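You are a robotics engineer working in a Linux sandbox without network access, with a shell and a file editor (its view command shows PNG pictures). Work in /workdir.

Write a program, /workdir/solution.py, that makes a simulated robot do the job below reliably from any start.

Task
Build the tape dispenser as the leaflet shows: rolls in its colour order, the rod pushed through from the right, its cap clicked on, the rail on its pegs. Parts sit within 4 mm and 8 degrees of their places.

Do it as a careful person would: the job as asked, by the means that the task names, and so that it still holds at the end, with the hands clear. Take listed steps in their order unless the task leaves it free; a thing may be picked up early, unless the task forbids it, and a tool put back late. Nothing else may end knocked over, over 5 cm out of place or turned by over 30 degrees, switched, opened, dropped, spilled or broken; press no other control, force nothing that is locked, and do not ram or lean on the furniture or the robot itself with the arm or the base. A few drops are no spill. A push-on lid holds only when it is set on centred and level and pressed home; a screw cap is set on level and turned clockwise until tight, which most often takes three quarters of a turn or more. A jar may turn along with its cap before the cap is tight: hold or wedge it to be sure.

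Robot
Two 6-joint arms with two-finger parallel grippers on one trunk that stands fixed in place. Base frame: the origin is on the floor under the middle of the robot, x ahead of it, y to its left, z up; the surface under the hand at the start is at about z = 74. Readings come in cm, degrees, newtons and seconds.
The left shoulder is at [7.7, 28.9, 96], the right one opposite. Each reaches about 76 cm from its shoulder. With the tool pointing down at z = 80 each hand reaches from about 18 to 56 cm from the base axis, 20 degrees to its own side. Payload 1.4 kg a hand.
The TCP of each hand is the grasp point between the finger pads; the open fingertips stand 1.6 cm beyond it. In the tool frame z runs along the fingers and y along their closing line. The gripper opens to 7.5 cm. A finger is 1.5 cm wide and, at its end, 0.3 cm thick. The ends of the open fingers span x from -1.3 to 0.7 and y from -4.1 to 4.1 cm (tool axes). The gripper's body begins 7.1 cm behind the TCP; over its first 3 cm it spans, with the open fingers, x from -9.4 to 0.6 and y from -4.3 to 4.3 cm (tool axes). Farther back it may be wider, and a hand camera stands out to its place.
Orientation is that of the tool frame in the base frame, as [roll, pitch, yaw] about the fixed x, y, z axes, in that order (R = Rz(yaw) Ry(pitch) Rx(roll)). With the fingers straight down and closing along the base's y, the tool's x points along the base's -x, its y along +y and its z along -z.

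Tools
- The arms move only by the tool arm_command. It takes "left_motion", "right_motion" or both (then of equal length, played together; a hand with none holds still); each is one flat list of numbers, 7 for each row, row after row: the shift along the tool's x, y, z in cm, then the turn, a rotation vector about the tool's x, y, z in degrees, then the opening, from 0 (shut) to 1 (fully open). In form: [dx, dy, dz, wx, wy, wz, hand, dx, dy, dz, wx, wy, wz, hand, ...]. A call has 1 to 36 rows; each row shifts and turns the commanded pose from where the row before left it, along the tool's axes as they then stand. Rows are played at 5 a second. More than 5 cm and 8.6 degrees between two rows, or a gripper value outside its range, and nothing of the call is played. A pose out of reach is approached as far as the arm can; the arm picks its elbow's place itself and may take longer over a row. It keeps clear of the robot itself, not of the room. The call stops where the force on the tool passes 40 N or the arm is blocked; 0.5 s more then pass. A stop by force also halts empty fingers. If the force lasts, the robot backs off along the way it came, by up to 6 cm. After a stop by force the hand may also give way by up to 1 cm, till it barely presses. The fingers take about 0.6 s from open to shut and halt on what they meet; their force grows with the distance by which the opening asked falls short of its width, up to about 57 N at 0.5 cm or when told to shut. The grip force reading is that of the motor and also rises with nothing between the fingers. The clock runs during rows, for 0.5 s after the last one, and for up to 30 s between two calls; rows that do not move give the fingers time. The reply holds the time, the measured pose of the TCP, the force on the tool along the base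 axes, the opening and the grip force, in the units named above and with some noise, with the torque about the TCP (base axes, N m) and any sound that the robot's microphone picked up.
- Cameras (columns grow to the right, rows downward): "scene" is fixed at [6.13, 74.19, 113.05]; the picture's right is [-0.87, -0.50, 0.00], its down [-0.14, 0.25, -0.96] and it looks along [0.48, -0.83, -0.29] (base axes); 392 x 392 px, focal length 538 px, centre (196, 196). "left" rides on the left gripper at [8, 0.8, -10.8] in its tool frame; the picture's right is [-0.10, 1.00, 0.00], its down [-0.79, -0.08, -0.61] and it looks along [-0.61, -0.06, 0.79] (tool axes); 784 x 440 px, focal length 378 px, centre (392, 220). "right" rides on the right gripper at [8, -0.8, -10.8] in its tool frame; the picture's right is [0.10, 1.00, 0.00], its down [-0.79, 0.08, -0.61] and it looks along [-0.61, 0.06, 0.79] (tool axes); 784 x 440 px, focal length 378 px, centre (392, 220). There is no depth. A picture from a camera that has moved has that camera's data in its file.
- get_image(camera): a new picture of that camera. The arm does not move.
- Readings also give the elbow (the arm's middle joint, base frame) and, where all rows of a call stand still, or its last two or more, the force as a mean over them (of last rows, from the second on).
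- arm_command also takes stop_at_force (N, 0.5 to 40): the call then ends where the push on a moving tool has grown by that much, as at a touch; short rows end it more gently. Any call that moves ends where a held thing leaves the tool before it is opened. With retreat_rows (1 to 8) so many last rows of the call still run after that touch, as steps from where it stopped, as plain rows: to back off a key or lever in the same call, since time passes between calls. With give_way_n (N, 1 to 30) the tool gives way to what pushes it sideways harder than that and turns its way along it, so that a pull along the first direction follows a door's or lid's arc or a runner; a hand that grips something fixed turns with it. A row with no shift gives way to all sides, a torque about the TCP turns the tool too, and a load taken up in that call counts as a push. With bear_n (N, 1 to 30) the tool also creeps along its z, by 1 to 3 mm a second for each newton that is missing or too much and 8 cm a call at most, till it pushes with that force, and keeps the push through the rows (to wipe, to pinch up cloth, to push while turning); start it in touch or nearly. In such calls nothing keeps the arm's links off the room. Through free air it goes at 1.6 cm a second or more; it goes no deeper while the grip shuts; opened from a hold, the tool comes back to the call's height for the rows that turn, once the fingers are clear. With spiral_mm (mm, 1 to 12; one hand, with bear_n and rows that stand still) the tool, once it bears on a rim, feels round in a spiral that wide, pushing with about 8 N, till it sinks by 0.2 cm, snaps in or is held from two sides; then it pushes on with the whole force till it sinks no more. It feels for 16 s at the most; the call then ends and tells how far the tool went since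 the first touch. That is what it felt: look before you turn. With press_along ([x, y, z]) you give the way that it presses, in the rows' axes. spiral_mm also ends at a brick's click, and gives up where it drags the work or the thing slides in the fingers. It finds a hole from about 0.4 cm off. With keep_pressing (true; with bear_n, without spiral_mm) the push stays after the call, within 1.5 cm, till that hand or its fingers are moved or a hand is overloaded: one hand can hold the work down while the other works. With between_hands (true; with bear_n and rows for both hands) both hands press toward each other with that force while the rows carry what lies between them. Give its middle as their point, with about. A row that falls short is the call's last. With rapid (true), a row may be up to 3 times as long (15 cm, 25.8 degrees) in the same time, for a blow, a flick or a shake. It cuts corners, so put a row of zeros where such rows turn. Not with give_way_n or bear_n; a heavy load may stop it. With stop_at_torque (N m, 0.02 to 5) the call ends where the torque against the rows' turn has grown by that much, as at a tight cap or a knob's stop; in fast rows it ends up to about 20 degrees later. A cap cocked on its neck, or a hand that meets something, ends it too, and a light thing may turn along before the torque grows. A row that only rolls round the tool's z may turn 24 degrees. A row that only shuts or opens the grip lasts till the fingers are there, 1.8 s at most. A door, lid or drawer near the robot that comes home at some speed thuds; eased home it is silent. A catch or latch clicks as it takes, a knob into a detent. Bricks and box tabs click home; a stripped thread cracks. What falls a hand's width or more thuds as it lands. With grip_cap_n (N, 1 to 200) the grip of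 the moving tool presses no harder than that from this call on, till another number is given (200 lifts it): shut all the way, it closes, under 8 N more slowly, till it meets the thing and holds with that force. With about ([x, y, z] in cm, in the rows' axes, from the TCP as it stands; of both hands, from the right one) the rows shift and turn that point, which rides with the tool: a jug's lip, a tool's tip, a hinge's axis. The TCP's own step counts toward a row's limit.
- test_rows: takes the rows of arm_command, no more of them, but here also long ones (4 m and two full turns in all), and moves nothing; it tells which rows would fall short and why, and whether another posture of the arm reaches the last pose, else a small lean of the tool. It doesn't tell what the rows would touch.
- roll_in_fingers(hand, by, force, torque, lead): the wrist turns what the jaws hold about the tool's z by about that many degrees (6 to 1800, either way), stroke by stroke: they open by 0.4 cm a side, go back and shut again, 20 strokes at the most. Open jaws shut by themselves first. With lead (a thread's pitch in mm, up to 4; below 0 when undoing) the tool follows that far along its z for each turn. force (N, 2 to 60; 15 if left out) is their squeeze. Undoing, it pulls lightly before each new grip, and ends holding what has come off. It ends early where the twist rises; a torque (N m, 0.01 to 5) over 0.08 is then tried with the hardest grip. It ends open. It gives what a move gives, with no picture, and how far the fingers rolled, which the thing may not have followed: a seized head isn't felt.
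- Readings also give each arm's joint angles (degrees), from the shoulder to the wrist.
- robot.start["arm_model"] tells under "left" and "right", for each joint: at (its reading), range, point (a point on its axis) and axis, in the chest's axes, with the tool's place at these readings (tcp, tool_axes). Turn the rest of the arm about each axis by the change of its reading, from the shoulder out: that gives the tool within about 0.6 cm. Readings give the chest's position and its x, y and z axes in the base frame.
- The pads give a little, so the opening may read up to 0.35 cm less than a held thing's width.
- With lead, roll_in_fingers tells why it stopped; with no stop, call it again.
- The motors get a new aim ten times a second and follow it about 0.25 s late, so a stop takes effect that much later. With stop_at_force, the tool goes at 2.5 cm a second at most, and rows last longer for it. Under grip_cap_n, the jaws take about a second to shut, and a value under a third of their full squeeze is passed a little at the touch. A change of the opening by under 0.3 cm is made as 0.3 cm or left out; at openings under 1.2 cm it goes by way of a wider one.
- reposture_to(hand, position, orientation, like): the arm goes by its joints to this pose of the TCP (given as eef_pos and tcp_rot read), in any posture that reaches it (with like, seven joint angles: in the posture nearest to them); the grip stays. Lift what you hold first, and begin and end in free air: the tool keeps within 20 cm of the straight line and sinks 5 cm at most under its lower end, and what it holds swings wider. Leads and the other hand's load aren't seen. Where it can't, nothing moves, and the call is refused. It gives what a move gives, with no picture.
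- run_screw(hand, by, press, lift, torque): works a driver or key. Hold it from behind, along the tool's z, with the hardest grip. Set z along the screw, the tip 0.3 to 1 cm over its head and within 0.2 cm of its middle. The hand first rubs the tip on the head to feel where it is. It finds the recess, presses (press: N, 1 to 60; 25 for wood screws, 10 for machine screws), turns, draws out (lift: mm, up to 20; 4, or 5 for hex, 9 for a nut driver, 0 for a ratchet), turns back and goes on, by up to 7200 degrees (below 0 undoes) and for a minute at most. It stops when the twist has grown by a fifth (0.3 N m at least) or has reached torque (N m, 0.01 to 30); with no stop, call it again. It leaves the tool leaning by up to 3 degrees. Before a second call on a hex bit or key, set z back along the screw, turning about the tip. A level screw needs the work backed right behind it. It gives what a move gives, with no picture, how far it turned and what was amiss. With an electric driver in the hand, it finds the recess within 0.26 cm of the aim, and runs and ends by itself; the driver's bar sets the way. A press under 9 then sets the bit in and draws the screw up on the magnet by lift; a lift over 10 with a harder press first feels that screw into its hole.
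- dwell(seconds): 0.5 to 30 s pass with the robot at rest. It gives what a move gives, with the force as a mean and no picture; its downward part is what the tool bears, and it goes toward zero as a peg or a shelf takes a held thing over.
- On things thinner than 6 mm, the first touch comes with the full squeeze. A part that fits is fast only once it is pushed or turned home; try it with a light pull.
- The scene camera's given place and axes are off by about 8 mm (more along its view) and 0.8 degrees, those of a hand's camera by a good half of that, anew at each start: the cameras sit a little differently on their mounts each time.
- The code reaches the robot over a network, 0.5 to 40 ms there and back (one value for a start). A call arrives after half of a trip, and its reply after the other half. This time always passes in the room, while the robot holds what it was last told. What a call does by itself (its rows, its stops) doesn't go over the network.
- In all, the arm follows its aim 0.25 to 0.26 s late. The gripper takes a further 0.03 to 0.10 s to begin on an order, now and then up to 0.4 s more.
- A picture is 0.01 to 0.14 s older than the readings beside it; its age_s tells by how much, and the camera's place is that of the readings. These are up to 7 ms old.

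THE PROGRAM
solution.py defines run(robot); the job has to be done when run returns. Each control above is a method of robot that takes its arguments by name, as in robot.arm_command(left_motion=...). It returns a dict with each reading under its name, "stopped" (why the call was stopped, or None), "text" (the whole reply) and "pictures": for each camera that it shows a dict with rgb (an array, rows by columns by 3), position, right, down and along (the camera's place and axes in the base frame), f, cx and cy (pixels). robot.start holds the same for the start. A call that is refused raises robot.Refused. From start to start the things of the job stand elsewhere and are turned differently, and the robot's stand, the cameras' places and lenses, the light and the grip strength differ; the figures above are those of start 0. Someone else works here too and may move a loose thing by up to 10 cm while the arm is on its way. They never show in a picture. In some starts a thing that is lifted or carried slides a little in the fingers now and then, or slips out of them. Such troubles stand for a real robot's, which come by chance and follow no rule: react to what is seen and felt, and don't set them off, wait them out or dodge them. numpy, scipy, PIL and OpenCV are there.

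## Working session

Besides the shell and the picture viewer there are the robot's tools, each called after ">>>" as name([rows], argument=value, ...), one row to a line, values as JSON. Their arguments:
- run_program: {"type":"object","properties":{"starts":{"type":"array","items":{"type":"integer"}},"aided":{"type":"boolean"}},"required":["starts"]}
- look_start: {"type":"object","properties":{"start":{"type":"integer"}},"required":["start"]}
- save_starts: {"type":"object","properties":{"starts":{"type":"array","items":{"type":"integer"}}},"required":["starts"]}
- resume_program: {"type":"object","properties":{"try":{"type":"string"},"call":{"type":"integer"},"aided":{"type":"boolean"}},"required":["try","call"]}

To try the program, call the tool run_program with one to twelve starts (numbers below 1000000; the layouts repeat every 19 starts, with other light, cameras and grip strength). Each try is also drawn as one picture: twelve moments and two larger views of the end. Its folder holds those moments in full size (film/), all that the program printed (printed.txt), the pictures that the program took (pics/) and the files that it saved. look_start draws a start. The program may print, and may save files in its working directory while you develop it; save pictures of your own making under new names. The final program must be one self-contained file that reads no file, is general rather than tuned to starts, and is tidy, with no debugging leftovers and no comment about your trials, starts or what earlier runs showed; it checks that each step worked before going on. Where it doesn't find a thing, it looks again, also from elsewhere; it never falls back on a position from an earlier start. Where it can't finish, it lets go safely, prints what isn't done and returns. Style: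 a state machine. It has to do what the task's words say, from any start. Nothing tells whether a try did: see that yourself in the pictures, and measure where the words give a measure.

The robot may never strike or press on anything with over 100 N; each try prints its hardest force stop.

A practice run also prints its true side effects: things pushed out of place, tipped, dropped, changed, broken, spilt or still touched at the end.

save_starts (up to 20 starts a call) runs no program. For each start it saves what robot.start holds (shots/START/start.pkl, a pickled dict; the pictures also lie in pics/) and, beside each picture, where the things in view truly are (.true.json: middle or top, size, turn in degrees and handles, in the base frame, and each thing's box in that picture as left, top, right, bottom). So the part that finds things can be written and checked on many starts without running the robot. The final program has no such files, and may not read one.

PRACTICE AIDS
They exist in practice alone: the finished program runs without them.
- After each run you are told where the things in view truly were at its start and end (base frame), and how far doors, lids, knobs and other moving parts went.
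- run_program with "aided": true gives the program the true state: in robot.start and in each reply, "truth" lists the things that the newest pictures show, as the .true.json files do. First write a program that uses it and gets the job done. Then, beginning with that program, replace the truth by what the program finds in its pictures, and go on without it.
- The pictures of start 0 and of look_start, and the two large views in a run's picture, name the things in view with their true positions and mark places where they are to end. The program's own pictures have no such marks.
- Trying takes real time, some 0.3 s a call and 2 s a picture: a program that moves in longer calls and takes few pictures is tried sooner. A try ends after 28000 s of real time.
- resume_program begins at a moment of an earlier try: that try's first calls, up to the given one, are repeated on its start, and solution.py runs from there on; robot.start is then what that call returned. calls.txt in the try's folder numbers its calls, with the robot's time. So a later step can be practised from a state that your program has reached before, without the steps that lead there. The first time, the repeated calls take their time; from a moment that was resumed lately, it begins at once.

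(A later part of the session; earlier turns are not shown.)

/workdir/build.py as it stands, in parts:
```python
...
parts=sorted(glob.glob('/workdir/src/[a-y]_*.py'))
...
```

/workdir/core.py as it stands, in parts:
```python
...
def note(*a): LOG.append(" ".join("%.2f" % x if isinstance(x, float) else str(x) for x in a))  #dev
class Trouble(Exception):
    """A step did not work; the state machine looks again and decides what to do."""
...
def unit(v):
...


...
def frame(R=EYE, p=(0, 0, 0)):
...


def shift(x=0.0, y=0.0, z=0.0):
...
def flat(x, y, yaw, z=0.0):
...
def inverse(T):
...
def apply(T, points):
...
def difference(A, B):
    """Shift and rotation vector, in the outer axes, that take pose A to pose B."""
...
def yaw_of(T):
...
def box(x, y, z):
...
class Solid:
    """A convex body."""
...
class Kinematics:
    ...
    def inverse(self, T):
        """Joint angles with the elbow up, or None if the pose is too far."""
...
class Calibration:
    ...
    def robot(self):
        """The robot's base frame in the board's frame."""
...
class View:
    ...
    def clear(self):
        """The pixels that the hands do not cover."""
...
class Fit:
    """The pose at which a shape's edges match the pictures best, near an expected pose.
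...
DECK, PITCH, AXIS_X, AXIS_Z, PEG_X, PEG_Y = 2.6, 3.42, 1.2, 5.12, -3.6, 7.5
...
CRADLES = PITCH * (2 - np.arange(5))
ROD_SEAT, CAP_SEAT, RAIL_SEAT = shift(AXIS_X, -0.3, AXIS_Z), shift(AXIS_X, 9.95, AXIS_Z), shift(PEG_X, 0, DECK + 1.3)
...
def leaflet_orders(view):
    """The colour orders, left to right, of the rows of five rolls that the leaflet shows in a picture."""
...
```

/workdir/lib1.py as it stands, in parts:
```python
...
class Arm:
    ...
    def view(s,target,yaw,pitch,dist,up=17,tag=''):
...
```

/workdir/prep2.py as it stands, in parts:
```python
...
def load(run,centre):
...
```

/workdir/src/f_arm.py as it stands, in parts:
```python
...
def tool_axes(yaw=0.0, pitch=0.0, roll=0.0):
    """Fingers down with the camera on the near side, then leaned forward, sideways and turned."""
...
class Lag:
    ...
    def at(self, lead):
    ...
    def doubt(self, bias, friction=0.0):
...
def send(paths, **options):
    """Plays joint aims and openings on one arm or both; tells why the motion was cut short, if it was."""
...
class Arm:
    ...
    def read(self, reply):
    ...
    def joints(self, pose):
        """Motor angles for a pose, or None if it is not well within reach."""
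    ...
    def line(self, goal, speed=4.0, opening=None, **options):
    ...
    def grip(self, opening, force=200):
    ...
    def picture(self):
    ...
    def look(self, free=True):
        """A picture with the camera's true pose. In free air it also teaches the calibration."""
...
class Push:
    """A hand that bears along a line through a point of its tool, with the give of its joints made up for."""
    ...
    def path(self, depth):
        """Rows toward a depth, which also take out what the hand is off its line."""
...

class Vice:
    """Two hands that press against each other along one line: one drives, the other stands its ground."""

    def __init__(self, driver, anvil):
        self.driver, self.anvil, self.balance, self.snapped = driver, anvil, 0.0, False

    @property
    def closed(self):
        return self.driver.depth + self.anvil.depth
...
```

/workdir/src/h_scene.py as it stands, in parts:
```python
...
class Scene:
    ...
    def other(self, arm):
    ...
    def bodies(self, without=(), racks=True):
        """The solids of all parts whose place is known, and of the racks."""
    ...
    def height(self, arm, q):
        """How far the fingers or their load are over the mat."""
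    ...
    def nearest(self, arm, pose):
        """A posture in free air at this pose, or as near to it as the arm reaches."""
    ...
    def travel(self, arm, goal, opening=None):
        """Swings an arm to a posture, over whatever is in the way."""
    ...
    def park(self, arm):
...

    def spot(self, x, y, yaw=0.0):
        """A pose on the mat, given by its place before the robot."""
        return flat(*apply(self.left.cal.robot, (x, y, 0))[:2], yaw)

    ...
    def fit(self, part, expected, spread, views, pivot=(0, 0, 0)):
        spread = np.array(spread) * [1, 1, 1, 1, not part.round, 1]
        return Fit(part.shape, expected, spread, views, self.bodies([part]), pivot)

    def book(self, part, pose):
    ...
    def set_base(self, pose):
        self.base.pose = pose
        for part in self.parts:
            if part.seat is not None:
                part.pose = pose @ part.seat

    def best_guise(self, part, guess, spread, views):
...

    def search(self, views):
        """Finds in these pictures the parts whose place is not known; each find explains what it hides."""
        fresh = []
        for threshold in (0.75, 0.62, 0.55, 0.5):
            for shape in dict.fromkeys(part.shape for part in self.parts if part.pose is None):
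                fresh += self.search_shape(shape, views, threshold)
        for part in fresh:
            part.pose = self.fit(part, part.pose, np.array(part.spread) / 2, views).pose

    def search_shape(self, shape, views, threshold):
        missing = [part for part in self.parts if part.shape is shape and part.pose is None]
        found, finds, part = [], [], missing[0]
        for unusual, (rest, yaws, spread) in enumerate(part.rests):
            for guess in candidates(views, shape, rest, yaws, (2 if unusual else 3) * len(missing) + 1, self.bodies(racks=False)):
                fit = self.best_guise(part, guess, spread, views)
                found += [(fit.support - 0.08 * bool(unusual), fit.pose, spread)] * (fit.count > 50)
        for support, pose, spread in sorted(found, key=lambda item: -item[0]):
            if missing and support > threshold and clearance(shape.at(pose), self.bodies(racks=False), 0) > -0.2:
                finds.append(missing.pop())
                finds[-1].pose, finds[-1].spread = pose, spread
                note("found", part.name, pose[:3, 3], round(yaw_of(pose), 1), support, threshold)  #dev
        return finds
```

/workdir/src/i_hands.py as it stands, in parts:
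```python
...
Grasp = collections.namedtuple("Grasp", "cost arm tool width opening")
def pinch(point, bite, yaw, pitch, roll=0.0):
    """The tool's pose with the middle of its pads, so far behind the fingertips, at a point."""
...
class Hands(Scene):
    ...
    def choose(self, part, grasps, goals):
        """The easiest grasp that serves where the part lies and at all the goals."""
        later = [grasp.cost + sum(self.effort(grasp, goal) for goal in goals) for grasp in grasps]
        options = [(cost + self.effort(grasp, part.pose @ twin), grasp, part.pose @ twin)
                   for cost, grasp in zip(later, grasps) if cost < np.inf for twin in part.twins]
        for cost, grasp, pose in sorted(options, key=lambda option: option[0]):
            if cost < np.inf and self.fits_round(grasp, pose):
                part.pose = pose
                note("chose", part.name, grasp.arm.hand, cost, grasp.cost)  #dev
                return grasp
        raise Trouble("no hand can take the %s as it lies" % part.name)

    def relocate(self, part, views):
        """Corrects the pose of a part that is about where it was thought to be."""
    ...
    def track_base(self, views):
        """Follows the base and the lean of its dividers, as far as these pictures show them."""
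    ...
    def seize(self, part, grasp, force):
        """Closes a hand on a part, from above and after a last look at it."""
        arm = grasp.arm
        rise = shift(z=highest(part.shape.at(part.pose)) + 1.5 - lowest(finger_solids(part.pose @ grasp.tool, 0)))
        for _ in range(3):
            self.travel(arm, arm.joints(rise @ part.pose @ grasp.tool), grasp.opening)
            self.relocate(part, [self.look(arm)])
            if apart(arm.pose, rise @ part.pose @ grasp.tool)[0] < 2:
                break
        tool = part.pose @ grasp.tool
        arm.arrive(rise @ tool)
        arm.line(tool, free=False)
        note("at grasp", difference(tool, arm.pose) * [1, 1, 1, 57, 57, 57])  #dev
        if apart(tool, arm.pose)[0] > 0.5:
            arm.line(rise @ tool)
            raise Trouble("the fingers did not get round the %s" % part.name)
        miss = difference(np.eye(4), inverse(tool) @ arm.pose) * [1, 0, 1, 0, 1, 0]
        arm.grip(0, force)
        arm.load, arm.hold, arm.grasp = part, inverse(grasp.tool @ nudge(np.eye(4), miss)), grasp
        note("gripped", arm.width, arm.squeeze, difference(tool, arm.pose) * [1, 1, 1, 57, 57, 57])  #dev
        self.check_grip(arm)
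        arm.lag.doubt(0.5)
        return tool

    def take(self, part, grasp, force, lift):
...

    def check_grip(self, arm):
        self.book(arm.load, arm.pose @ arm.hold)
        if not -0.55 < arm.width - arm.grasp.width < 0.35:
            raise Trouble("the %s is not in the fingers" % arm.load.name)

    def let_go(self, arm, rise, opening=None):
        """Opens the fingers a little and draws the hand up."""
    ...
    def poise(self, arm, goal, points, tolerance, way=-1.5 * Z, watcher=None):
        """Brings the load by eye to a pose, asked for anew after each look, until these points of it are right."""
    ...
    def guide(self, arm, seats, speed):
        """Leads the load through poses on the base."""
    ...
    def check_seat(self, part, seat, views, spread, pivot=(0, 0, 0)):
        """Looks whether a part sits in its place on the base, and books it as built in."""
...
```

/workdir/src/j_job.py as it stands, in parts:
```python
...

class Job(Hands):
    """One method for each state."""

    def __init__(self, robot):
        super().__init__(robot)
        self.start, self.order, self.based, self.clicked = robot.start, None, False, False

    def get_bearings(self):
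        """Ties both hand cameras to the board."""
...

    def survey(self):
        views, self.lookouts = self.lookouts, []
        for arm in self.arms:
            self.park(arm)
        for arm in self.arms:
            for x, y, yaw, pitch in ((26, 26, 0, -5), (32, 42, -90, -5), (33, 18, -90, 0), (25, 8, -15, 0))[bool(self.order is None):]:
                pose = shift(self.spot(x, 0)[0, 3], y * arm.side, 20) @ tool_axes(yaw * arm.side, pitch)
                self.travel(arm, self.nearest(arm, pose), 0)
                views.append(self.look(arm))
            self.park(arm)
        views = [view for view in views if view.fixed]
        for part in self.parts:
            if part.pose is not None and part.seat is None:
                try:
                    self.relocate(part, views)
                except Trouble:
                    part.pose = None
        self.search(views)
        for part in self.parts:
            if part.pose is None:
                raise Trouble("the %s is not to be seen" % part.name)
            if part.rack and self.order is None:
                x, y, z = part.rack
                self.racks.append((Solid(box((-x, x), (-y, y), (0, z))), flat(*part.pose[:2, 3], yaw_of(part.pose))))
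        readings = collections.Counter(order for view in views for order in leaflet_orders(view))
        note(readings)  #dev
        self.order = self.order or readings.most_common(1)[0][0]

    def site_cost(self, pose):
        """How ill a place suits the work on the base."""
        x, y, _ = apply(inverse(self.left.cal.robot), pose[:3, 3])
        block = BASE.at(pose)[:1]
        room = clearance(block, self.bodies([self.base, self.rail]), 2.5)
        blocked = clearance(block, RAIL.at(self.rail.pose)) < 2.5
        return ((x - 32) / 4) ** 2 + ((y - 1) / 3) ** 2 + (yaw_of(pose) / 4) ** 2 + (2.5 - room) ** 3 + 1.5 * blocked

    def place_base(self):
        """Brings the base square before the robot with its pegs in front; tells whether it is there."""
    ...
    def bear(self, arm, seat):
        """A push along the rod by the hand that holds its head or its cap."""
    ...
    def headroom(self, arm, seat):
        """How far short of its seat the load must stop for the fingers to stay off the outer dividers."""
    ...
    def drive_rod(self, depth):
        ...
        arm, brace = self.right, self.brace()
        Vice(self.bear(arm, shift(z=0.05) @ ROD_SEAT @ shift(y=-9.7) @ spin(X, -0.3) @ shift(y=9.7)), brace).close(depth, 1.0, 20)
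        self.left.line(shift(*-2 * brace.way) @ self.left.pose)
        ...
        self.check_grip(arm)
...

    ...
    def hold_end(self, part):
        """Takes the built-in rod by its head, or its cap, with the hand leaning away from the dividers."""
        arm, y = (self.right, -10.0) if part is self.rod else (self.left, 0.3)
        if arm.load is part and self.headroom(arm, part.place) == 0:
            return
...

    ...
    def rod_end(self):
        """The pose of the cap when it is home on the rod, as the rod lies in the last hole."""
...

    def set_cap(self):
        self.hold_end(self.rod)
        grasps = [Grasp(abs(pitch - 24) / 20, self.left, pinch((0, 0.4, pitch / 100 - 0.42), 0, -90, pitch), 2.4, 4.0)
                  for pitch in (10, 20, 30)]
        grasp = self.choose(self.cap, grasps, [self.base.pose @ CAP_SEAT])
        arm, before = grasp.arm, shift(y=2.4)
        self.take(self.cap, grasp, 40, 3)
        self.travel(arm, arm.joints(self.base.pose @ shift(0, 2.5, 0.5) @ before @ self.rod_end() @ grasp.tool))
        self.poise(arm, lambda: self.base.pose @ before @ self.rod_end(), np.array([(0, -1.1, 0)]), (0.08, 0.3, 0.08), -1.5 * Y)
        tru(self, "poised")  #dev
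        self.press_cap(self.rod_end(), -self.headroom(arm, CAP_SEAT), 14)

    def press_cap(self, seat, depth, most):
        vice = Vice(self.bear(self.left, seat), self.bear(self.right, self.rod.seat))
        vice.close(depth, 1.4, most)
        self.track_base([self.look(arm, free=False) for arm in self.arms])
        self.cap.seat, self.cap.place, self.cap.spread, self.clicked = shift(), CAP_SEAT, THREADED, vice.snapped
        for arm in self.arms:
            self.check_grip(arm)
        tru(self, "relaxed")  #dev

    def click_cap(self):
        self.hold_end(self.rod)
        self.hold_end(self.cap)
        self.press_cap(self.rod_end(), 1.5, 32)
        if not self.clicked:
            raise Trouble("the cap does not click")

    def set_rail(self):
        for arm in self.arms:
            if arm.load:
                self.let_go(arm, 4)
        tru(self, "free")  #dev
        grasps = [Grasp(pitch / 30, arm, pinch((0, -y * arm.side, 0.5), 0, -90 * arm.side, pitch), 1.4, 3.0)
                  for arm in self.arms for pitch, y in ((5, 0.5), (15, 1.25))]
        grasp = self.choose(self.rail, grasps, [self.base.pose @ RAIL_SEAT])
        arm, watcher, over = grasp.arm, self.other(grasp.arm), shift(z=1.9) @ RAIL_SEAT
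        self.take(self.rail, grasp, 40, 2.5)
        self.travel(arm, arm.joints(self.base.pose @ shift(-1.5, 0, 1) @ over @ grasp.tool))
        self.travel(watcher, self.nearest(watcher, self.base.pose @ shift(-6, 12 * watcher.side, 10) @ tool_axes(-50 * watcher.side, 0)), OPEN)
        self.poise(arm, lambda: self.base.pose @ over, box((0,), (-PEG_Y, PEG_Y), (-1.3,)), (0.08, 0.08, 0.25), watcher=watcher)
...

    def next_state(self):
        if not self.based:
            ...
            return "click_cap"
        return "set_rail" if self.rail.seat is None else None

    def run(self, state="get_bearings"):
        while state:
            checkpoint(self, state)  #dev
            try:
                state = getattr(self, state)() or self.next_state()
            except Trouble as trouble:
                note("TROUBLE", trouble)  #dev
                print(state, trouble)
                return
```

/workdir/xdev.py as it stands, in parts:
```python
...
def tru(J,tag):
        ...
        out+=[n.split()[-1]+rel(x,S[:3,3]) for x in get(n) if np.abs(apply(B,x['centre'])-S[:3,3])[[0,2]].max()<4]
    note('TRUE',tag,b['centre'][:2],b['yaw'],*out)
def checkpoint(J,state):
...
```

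View /workdir/v/a.png

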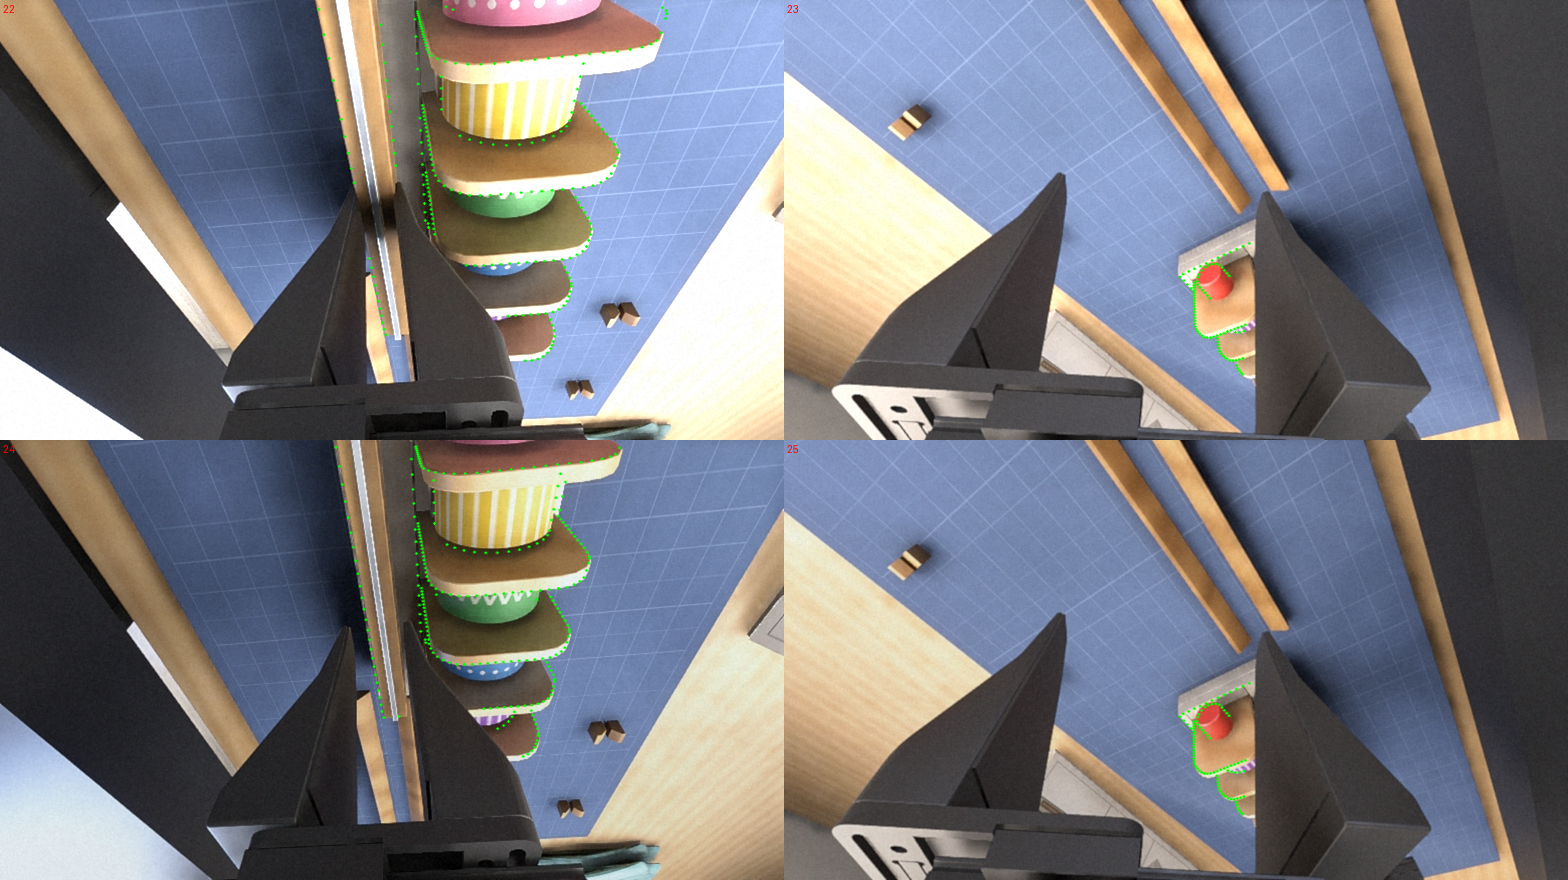

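```bash
cd /workdir && python3 - <<'E'
p='src/f_arm.py';s=open(p).read()
a=s.index('class Vice:')
s=s[:a]+'''class Press:
    """One hand drives along its line while the other, if there is one, stands its ground against it."""

    def __init__(self, driver, anvil=None):
        self.driver, self.anvil, self.balance, self.snapped = driver, anvil, 0.0, False

    @property
    def backed(self):
        return self.anvil.depth if self.anvil else 0.0

    def step(self, depth):
        paths = {self.driver.arm: self.driver.path(depth)}
        if self.anvil:
            self.anvil.force = self.driver.force + self.balance
            paths[self.anvil.arm] = self.anvil.path(0)
        stopped, leeway = send(paths), 4 + self.driver.force / 4
        self.balance = np.clip(self.balance - 1.6 * self.backed, -leeway, leeway)
        self.snapped |= any(sound in self.driver.arm.reply["text"] for sound in ("snap", "click"))
        note("  vice %.1f %.1f  %.2f %.2f" % (self.driver.force, self.balance, self.driver.depth, self.backed), *[(difference(shift(*p.depth * p.way) @ p.origin, p.arm.pose) * [1, 1, 1, 57, 57, 57])[[0, 2, 3, 5]] for p in (self.driver, self.anvil) if p], self.driver.arm.reply[self.driver.arm.hand + "_wrist_force"], "SNAP" * self.snapped)  #dev
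        if stopped:
            self.driver.force = self.balance = 0.0
        return stopped

    def close(self, depth, rate, most):
        """Presses on to a depth, a snap or the most force, then eases off; tells how far it stayed short.

        The force grows by up to that rate in each step in which the hand falls behind.
        """
        driver = self.driver
        for step in range(100):
            before = driver.depth
            if self.step(min(before + 0.8, depth + 0.3 - self.backed)):
                break
            if driver.depth + self.backed > depth or self.snapped or driver.force > most:
                break
            driver.force = max(driver.force + rate * max(1 - (driver.depth - before) / 0.6, -1.5), 0)
            if step % 9 == 8: tru(driver.arm, step)  #dev
        reached, short, force, balance = driver.depth, depth - driver.depth - self.backed, driver.force, self.balance
        note("pressed %d steps %.1f N short %.2f" % (step, force, short), self.snapped)  #dev
        tru(driver.arm, "end")  #dev
        for share in np.linspace(1, 0, int(force / 3) + 2)[1:]:
            driver.force, self.balance = share * force, share * balance
            if self.step(reached):
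                break
        for push in filter(None, (driver, self.anvil)):
            push.arm.lag.doubt(0.5)
        return short


'''
open(p,'w').write(s)

p='src/h_scene.py';s=open(p).read()
s=s.replace('''    def spot(self''','''    def watch(self, arm, target, yaw, pitch, distance):
        """Brings a camera to where it has a point of the base in the clear part of its picture."""
        axes = (self.base.pose @ tool_axes(yaw, pitch))[:3, :3]
        eye = apply(self.base.pose, target) - distance * axes @ arm.mount[:3, :3] @ unit(np.array([0, -0.3, 1]))
        self.travel(arm, self.nearest(arm, frame(axes, eye - axes @ arm.mount[:3, 3])), 0)

    def spot(self''')
s=s.replace('''        return Fit(part.shape, expected, spread, views, self.bodies([part]), pivot)
''','''        riders = [rider for rider in self.parts if rider.seat is not None and part is self.base]
        others = self.bodies([part, *riders]) + [body for rider in riders for body in rider.shape.at(expected @ rider.seat)]
        return Fit(part.shape, expected, spread, views, others, pivot)
''')
s=s.replace('''                part.pose = pose @ part.seat
''','''                part.pose = None if pose is None else pose @ part.seat
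''')
s=s.replace('''            for shape in dict.fromkeys(part.shape for part in self.parts if part.pose is None):
                fresh += self.search_shape(shape, views, threshold)
''','''            for shape in dict.fromkeys(part.shape for part in self.lost()):
                fresh += self.search_shape(shape, views, threshold)
                self.set_base(self.base.pose)
''')
s=s.replace('''views).pose

    def search_shape''','''views).pose
        self.set_base(self.base.pose)

    def search_shape''')
s=s.replace("missing = [part for part in self.parts if part.shape is shape and part.pose is None]","missing = [part for part in self.lost() if part.shape is shape]")
s=s.replace('''    def search(self''','''    def lost(self):
        return [part for part in self.parts if part.pose is None and part.seat is None]

    def search(self''')
open(p,'w').write(s)

p='src/i_hands.py';s=open(p).read()
s=s.replace('''        """The easiest grasp that serves where the part lies and at all the goals."""
''','''        """The easiest grasp that serves where the part lies and at all the goals."""
        for arm in self.arms:
            if arm.load is part:
                return arm.grasp
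''')
s=s.replace('''        arm = grasp.arm
        if not self.other(arm).load:
''','''        arm = grasp.arm
        if arm.load is part:
            return
        if not self.other(arm).load:
''')
open(p,'w').write(s)

p='xdev.py';s=open(p).read()
s=s.replace('''    note('TRUE',tag''','''    out+=['rolls']+['%.1f'%min(apply(B,d['centre'])[1]-CRADLES,key=abs) for d in get('washi tape')]
    note('TRUE',tag''')
open(p,'w').write(s)

p='src/j_job.py';s=open(p).read()
s=s.replace("self.start, self.order, self.based, self.clicked = robot.start, None, False, False","self.robot, self.start, self.order = robot, robot.start, None\n        self.based = self.clicked = self.checked = False")
a=s.index('    def survey');b=s.index('    def site_cost')
s=s[:a]+'''    def survey(self):
        """Looks over the whole board with the free hands and finds every part; at first it also reads the leaflet."""
        views, self.lookouts = self.lookouts, []
        for arm in self.arms:
            self.park(arm)
        for stations in (SURVEY[bool(views):], SEARCH):
            for arm in self.arms:
                for x, y, yaw, pitch in stations:
                    pose = shift(self.spot(x, 0)[0, 3], y * arm.side, 20 + 4 * bool(arm.load)) @ tool_axes(yaw * arm.side, pitch)
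                    self.travel(arm, self.nearest(arm, pose), None if arm.load else 0)
                    views += [view for view in [self.look(arm)] if view.fixed]
                self.park(arm)
            self.find_parts(views)
            readings = collections.Counter(order for view in views * (not self.order) for order in leaflet_orders(view))
            note(readings)  #dev
            if not self.lost() and (self.order or readings):
                break
        else:
            raise Trouble("the %s is not to be seen" % ([part.name for part in self.lost()] + ["leaflet"])[0])
        if not self.order:
            self.order = readings.most_common(1)[0][0]
            for part in self.parts:
                if part.rack:
                    x, y, z = part.rack
                    self.racks.append((Solid(box((-x, x), (-y, y), (0, z))), flat(*part.pose[:2, 3], yaw_of(part.pose))))

    def find_parts(self, views):
        for part in self.parts:
            if part.pose is not None and part.seat is None and all(arm.load is not part for arm in self.arms):
                try:
                    self.relocate(part, views)
                except Trouble:
                    part.pose = None
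                    self.set_base(self.base.pose)
        self.search(views)

'''+s[b:]
s=s.replace('''class Job(Hands):''','''# Stations of the left hand, mirrored for the right: distance from the robot, place along the board, yaw and pitch.
SURVEY = ((26, 26, 0, -5), (32, 42, -90, -5), (33, 18, -90, 0), (25, 8, -15, 0))
SEARCH = ((22, 14, -40, -20), (36, 8, 0, -10), (36, 24, -30, -10), (24, 36, 20, -15))


class Job(Hands):''')
s=s.replace("Vice(self.bear(arm, shift(z=0.05) @","Press(self.bear(arm, shift(z=-0.05) @")
a=s.index('    def set_cap');b=s.index('    def next_state')
s=s[:a]+'''    def set_cap(self):
        self.hold_end(self.rod)
        grasps = [Grasp((32 - pitch) / 20, self.left, pinch((0, 0.35, pitch / 100 - 0.44), 0, -90, pitch), 2.4, 4.0)
                  for pitch in (10, 20, 26, 32)]
        grasp = self.choose(self.cap, grasps, [self.base.pose @ CAP_SEAT])
        arm, before = grasp.arm, shift(y=2.4)
        self.take(self.cap, grasp, 50, 3)
        self.travel(arm, arm.joints(self.base.pose @ shift(0, 2.5, 0.5) @ before @ self.rod_end() @ grasp.tool))
        self.poise(arm, lambda: self.base.pose @ before @ self.rod_end(), np.array([(0, -1.1, 0)]), (0.08, 0.3, 0.08), -1.5 * Y)
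        tru(self, "poised")  #dev
        short = max(self.headroom(arm, CAP_SEAT) - 0.5 + CAP_SEAT[1, 3] - self.rod_end()[1, 3], 0.2)
        if self.press_cap(-short, 10) > 0.7:
            arm.line(self.base.pose @ before @ self.rod_end() @ inverse(arm.hold))
            raise Trouble("the cap does not slide onto the rod")
        self.cap.seat, self.cap.place, self.cap.spread = self.rod_end(), CAP_SEAT, (0.1, 0.5, 0.15, 4, 0, 2)
        self.check_grip(arm)

    def press_cap(self, depth, most):
        press = Press(self.bear(self.left, self.rod_end()), self.bear(self.right, self.rod.seat))
        short = press.close(depth, 1.4, most)
        self.clicked = press.snapped
        self.track_base([self.look(arm, free=False) for arm in self.arms])
        for arm in self.arms:
            self.check_grip(arm)
        tru(self, "relaxed")  #dev
        return short

    def click_cap(self):
        self.hold_end(self.rod)
        self.hold_end(self.cap)
        self.press_cap(1.5, 32)
        if not self.clicked:
            raise Trouble("the cap does not click")

    def set_rail(self):
        for arm in self.arms:
            if arm.load in (self.rod, self.cap):
                self.let_go(arm, 4)
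        tru(self, "free")  #dev
        grasps = [Grasp(pitch / 30, arm, pinch((0, -y * arm.side, 0.5), 0, -90 * arm.side, pitch), 1.4, 3.0)
                  for arm in self.arms for pitch, y in ((5, 0.5), (15, 1.25))]
        grasp = self.choose(self.rail, grasps, [self.base.pose @ RAIL_SEAT])
        arm, watcher, over = grasp.arm, self.other(grasp.arm), shift(z=1.9) @ RAIL_SEAT
        self.take(self.rail, grasp, 40, 2.5)
        self.travel(arm, arm.joints(self.base.pose @ shift(-1.5, 0, 1) @ over @ grasp.tool))
        self.watch(watcher, (PEG_X, PEG_Y * watcher.side, 4), -55 * watcher.side, 35, 25)
        self.poise(arm, lambda: self.base.pose @ over, box((0,), (-PEG_Y, PEG_Y), (-1.3,)), (0.08, 0.08, 0.25), watcher=watcher)
        tru(self, "poised")  #dev
        self.guide(arm, [shift(z=0.2) @ RAIL_SEAT], 2)
        tru(self, "down")  #dev
        push = Push(arm, self.base.pose @ RAIL_SEAT @ inverse(arm.hold), arm.hold[:3, 3], -Z)
        if all(Press(push).close(0.5, 2, most) > 1.0 for most in (8, 18)):
            arm.line(self.base.pose @ over @ inverse(arm.hold))
            raise Trouble("the rail does not go onto its pegs")
        self.let_go(arm, 4, 2.0)
        self.check_seat(self.rail, RAIL_SEAT, [self.look(arm), self.look(watcher)], (0.15, 0.15, 0.5, 3, 2, 1))

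    def inspect(self):
        """Measures the finished dispenser from both sides."""
        views = []
        for arm in self.arms:
            self.park(arm)
        for arm in self.arms:
            for y, yaw in ((3, -10), (7, -50)):
                self.watch(arm, (0, y * arm.side, 5), yaw * arm.side, 20, 24)
                views.append(self.look(arm))
            self.park(arm)
        self.track_base(views)
        for part in self.parts[1:]:
            fit = self.fit(part, part.pose, (0.15, 0.2, 0.15, 2, 1, 1), views)
            note("final", part.name, difference(self.base.pose @ part.place, fit.pose) * [1, 1, 1, 57, 57, 57], fit.support, fit.count)  #dev
        tru(self, "final")  #dev
        self.checked = True

    def recover(self):
        """Frees the hands of what is lost or built in and lifts them clear."""
        for arm in self.arms:
            if arm.load and not self.holds(arm):
                if arm.load.seat is None:
                    arm.load.pose = None
                arm.load = None
                arm.grip(arm.grasp.opening)
            elif arm.load and arm.load.seat is not None:
                self.let_go(arm, 4)
            if self.height(arm, arm.q) < 10:
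                arm.line(shift(z=10.5 - self.height(arm, arm.q)) @ arm.pose)
        return "survey"

'''+s[b:]
s=s.replace('''        return "set_rail" if self.rail.seat is None else None
''','''        if self.rail.seat is None:
            return "set_rail"
        return None if self.checked else "inspect"
''')
s=s.replace("self.headroom(arm, part.place) == 0:","self.headroom(arm, part.place) < 0.45:")
a=s.index('    def run(self')
s=s[:a]+'''    def run(self, state="get_bearings"):
        troubles = collections.Counter()
        while state:
            checkpoint(self, state)  #dev
            try:
                state = getattr(self, state)() or self.next_state()
            except (Trouble, self.robot.Refused) as trouble:
                note("TROUBLE", state, trouble)  #dev
                print("%s: %s" % (state, trouble))
                troubles[state] += 1
                if troubles[state] > 2:
                    return
                state = "recover" if state != "get_bearings" else state
'''
open(p,'w').write(s)

p='src/i_hands.py';s=open(p).read()
s=s.replace('''    def check_grip(self, arm):
        self.book(arm.load, arm.pose @ arm.hold)
        if not -0.55 < arm.width - arm.grasp.width < 0.35:
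''','''    def holds(self, arm):
        return -0.55 < arm.width - arm.grasp.width < 0.35

    def check_grip(self, arm):
        self.book(arm.load, arm.pose @ arm.hold)
        if not self.holds(arm):
''')
open(p,'w').write(s)
E
python3 build.py xdev.py
```

```text
(no output)
```

>>> run_program(starts=[0,2,17,7], aided=true)

```text
start 0: the program ran to its end; ended at 751 s after 429 calls; force stops 0; side effects: none; picture: runs/036_start0/film.png
truly, at the start (base frame, cm): dispenser base middle [50.5, 1.6, 76.8], turned -95.0 degrees; divider middle [48.8, 33.8, 78.5], turned -89.0 degrees; divider middle [48.9, 29.8, 78.5], turned -89.0 degrees; divider middle [48.9, 25.8, 78.5], turned -89.0 degrees; divider middle [49.0, 21.8, 78.5], turned -89.0 degrees; divider middle [49.0, 17.8, 78.5], turned -89.0 degrees; divider middle [49.0, 13.8, 78.5], turned -89.0 degrees; washi tape middle [36.0, -32.1, 77.2], turned -176.0 degrees; washi tape middle [36.1, -43.3, 77.2], turned -176.0 degrees; washi tape middle [35.9, -20.9, 77.2], turned -176.0 degrees; washi tape middle [36.0, -37.7, 77.2], turned -176.0 degrees; washi tape middle [35.9, -26.5, 77.2], turned -176.0 degrees; dispenser rod middle [54.0, -31.4, 76.2], turned -96.0 degrees; front rail middle [37.8, 2.1, 76.3], turned 106.0 degrees; end cap middle [36.0, 17.6, 76.2], turned -89.0 degrees; blue project board middle [41.2, -4.8, 75.1], turned -89.0 degrees
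truly, at the end (base frame, cm): dispenser base middle [31.8, 0.4, 76.8], turned -89.0 degrees; divider middle [32.8, 9.0, 80.0], turned 91.0 degrees; divider middle [32.9, 5.8, 80.0], turned -89.0 degrees; divider middle [33.0, 2.5, 80.0], turned -89.0 degrees; divider middle [33.0, -1.5, 81.7], turned -88.0 degrees; divider middle [33.0, -4.6, 80.9], turned -89.0 degrees; divider middle [33.0, -7.8, 80.0], turned -89.0 degrees; washi tape middle [32.9, 7.5, 79.8], turned 1.0 degrees; washi tape middle [32.9, 4.1, 79.8], turned -21.0 degrees; washi tape middle [33.1, 0.4, 81.2], turned 32.0 degrees; washi tape middle [33.1, -2.8, 80.5], turned 14.0 degrees; washi tape middle [33.1, -6.1, 79.8], turned 0.0 degrees; dispenser rod middle [33.1, -7.8, 79.9], turned -109.0 degrees; front rail middle [29.6, 25.9, 76.3], turned 90.0 degrees; end cap middle [36.0, 17.6, 76.2], turned -90.0 degrees; blue project board middle [41.2, -4.8, 75.1], turned -89.0 degrees
home_rod: the rod is not in the fingers
home_rod: the rod is not where it was
home_rod: the rod is not where it was

start 2: the program ran to its end; ended at 560 s after 266 calls; force stops 0; side effects: none; picture: runs/036_start2/film.png
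truly, at the start (base frame, cm): dispenser base middle [42.4, 16.4, 76.8], turned -110.0 degrees; divider middle [40.0, 52.1, 78.5], turned -90.0 degrees; divider middle [40.0, 48.1, 78.5], turned -90.0 degrees; divider middle [40.0, 44.1, 78.5], turned -90.0 degrees; divider middle [40.0, 40.1, 78.5], turned -90.0 degrees; divider middle [40.0, 36.1, 78.5], turned -90.0 degrees; divider middle [40.0, 32.1, 78.5], turned -90.0 degrees; washi tape middle [26.4, -13.6, 77.2], turned -180.0 degrees; washi tape middle [26.4, -24.8, 77.2], turned -180.0 degrees; washi tape middle [26.4, -2.4, 77.2], turned -180.0 degrees; washi tape middle [26.4, -19.2, 77.2], turned -180.0 degrees; washi tape middle [26.4, -8.0, 77.2], turned -180.0 degrees; dispenser rod middle [44.4, -13.1, 76.2], turned -98.0 degrees; front rail middle [26.1, 11.8, 76.3], turned 60.0 degrees; end cap middle [27.0, 36.1, 76.2], turned -90.0 degrees; blue project board middle [32.0, 13.6, 75.1], turned -90.0 degrees
truly, at the end (base frame, cm): dispenser base middle [36.0, 1.8, 76.8], turned -90.0 degrees; divider middle [37.2, 10.1, 80.0], turned 90.0 degrees; divider middle [37.2, 7.1, 80.0], turned 90.0 degrees; divider middle [37.2, 3.2, 80.0], turned 90.0 degrees; divider middle [37.2, -0.2, 80.0], turned 90.0 degrees; divider middle [37.2, -3.6, 80.0], turned 90.0 degrees; divider middle [37.2, -7.0, 80.0], turned 90.0 degrees; washi tape middle [26.4, -13.6, 77.2], turned 154.0 degrees; washi tape middle [37.2, 5.4, 79.8], turned 0.0 degrees; washi tape middle [37.2, 1.5, 79.8], turned 0.0 degrees; washi tape middle [37.2, -1.9, 79.8], turned 0.0 degrees; washi tape middle [37.2, -5.3, 79.8], turned 180.0 degrees; dispenser rod middle [44.4, -13.1, 76.2], turned -117.0 degrees; front rail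 middle [26.1, 11.8, 76.3], turned 60.0 degrees; end cap middle [27.0, 36.1, 76.2], turned -90.0 degrees; folded teal t-shirt middle [49.6, -48.2, 77.1], turned -89.0 degrees
set_roll: no hand can take the pink roll as it lies
set_roll: no hand can take the pink roll as it lies
set_roll: no hand can take the pink roll as it lies

start 17: the program ran to its end; ended at 703 s after 378 calls; force stops 0; side effects: none; picture: runs/036_start17/film.png
truly, at the start (base frame, cm): dispenser base middle [43.2, -5.8, 76.8], turned 71.0 degrees; divider middle [45.6, 29.0, 78.5], turned -89.0 degrees; divider middle [45.7, 25.0, 78.5], turned -89.0 degrees; divider middle [45.7, 21.0, 78.5], turned -89.0 degrees; divider middle [45.8, 17.0, 78.5], turned -89.0 degrees; divider middle [45.8, 13.0, 78.5], turned -89.0 degrees; divider middle [45.9, 9.0, 78.5], turned -89.0 degrees; washi tape middle [32.9, -36.8, 77.2], turned -179.0 degrees; washi tape middle [33.0, -48.0, 77.2], turned -179.0 degrees; washi tape middle [32.8, -25.6, 77.2], turned -179.0 degrees; washi tape middle [33.0, -42.4, 77.2], turned -179.0 degrees; washi tape middle [32.8, -31.2, 77.2], turned -179.0 degrees; dispenser rod middle [50.9, -36.1, 76.2], turned -93.0 degrees; front rail middle [31.7, -11.7, 76.3], turned -93.0 degrees; end cap middle [32.8, 12.9, 76.2], turned -89.0 degrees; blue project board middle [38.1, -9.6, 75.1], turned -89.0 degrees
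truly, at the end (base frame, cm): dispenser base middle [32.1, -0.4, 76.8], turned -89.0 degrees; divider middle [33.2, 8.1, 80.0], turned -90.0 degrees; divider middle [33.2, 4.4, 80.0], turned -89.0 degrees; divider middle [33.3, 1.1, 80.0], turned -89.0 degrees; divider middle [33.3, -2.1, 80.0], turned -89.0 degrees; divider middle [33.4, -5.3, 80.0], turned -89.0 degrees; divider middle [33.4, -8.6, 80.0], turned -89.0 degrees; washi tape middle [33.2, 6.5, 79.8], turned 1.0 degrees; washi tape middle [33.3, 2.8, 79.8], turned 1.0 degrees; washi tape middle [33.3, -0.6, 79.8], turned 1.0 degrees; washi tape middle [33.4, -3.8, 79.8], turned 1.0 degrees; washi tape middle [33.4, -6.9, 79.8], turned -179.0 degrees; dispenser rod middle [33.3, -19.7, 77.0], turned -180.0 degrees; front rail middle [22.2, -10.1, 76.3], turned -89.0 degrees; end cap middle [32.8, 13.2, 76.2], turned -16.0 degrees; blue project board middle [38.1, -9.5, 75.1], turned -89.0 degrees
home_rod: the rod is not where it was
home_rod: the rod is not where it was
home_rod: the rod is not where it was

start 7: the program ran to its end; ended at 758 s after 434 calls; force stops 0; side effects: none; picture: runs/036_start7/film.png
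truly, at the start (base frame, cm): dispenser base middle [38.0, -2.9, 76.8], turned -90.0 degrees; divider middle [40.5, 34.1, 78.5], turned -90.0 degrees; divider middle [40.5, 30.1, 78.5], turned -90.0 degrees; divider middle [40.6, 26.1, 78.5], turned -90.0 degrees; divider middle [40.6, 22.1, 78.5], turned -90.0 degrees; divider middle [40.6, 18.1, 78.5], turned -90.0 degrees; divider middle [40.6, 14.1, 78.5], turned -90.0 degrees; washi tape middle [27.4, -31.7, 77.2], turned -180.0 degrees; washi tape middle [27.4, -42.9, 77.2], turned -180.0 degrees; washi tape middle [27.3, -20.5, 77.2], turned -180.0 degrees; washi tape middle [27.4, -37.3, 77.2], turned -180.0 degrees; washi tape middle [27.3, -26.1, 77.2], turned -180.0 degrees; dispenser rod middle [45.4, -31.1, 76.2], turned -91.0 degrees; front rail middle [29.2, -2.7, 76.3], turned 92.0 degrees; end cap middle [27.6, 18.0, 76.2], turned -90.0 degrees; blue project board middle [32.7, -4.5, 75.1], turned -90.0 degrees
truly, at the end (base frame, cm): dispenser base middle [31.4, 0.5, 76.8], turned -90.0 degrees; divider middle [32.5, 9.3, 80.0], turned 90.0 degrees; divider middle [32.6, 5.9, 80.0], turned -90.0 degrees; divider middle [32.5, 2.5, 80.0], turned -90.0 degrees; divider middle [32.9, -1.7, 82.0], turned -90.0 degrees; divider middle [32.8, -4.7, 81.2], turned -90.0 degrees; divider middle [32.7, -7.9, 80.0], turned -89.0 degrees; washi tape middle [32.5, 7.6, 79.8], turned 0.0 degrees; washi tape middle [32.6, 4.2, 79.8], turned 0.0 degrees; washi tape middle [33.0, 0.2, 81.7], turned 118.0 degrees; washi tape middle [33.0, -3.0, 80.8], turned 19.0 degrees; washi tape middle [32.6, -6.2, 79.9], turned 116.0 degrees; dispenser rod middle [32.8, -7.9, 79.9], turned -110.0 degrees; front rail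 middle [21.2, -2.1, 76.3], turned 90.0 degrees; end cap middle [27.6, 18.0, 76.2], turned -90.0 degrees; blue project board middle [32.7, -4.5, 75.1], turned -90.0 degrees
home_rod: the rod does not go home
home_rod: the rod is not where it was
home_rod: the rod is not where it was
```

```bash
cd /workdir && ls && wc -l src/*.py && cat lg.sh && cat build.py
```

```text
build.py
core.py
dbg.py
dims.py
e1.py
fake.py
fit1.py
grid.py
kin.py
kv.py
lg.sh
lib0.py
lib1.py
meas.py
mont.py
p11.py
pics
plot.py
prep.py
prep2.py
runs
shots
solution.py
src
start0
t1.py
t10.py
t11.py
t12.py
t13.py
t14.py
t15.py
t16.py
t17.py
t18.py
t19.py
t2.py
t20.py
t21.py
t22.py
t23.py
t24.py
t25.py
t26.py
t27.py
t28.py
t29.py
t3.py
t30.py
t31.py
t32.py
t33.py
t34.py
t35.py
t36.py
t37.py
t38.py
t39.py
t4.py
t40.py
t41.py
t42.py
t43.py
t5.py
t6.py
t7.py
t8.py
t9.py
v
x1.py
x2.py
x3.py
x4.py
x5.py
x6.py
x7.py
x8.py
xdev.py
  184 src/a_head.py
  151 src/b_kin.py
  235 src/c_view.py
  165 src/d_fit.py
  107 src/e_parts.py
  310 src/f_arm.py
   79 src/g_find.py
  175 src/h_scene.py
  223 src/i_hands.py
  331 src/j_job.py
 1960 total
#!/bin/bash
# compact log: trims joined on one line
grep -v '^found' /workdir/runs/$1*/log.txt | awk '/^  trim/{printf "t(%s) ",$2;next}{print}' | sed -E 's/  */ /g;s/\[ /[/g;s/(^|[^0-9])0\.([0-9])/\1.\2/g' | cut -c1-${2:-210}
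"""build.py [extra.py ...] [RUN:CALL]   development build;   build.py final   the tidy one"""
import glob,sys,pickle,base64,re
parts=sorted(glob.glob('/workdir/src/[a-y]_*.py'))
def source(): return ''.join(open(p).read() for p in parts)
if __name__=='__main__':
    s=source()
    open('/workdir/core.py','w').write(s)
    if 'final' in sys.argv:
        s=''.join(l for l in s.splitlines(True) if not l.rstrip().endswith('#dev'))
        open('/workdir/solution.py','w').write(re.sub(r'\n{4,}','\n\n\n',s).rstrip()+'\n');sys.exit()
    extra=''.join('\n\n'+open(f).read() for f in sys.argv[1:] if f.endswith('.py'))
    for a in sys.argv[1:]:
        if ':' in a:
            run,n=a.split(':');C=pickle.load(open(glob.glob('/workdir/runs/%s*'%run)[0]+'/ck.pkl','rb'))
            c=[c for c in C if c['n']==int(n)][-1];print(c['state'],c['time'])
            extra+='\nCKPT=%r\n'%base64.b64encode(pickle.dumps(c))
    open('/workdir/solution.py','w').write(s.rstrip()+'\n'+extra)
```

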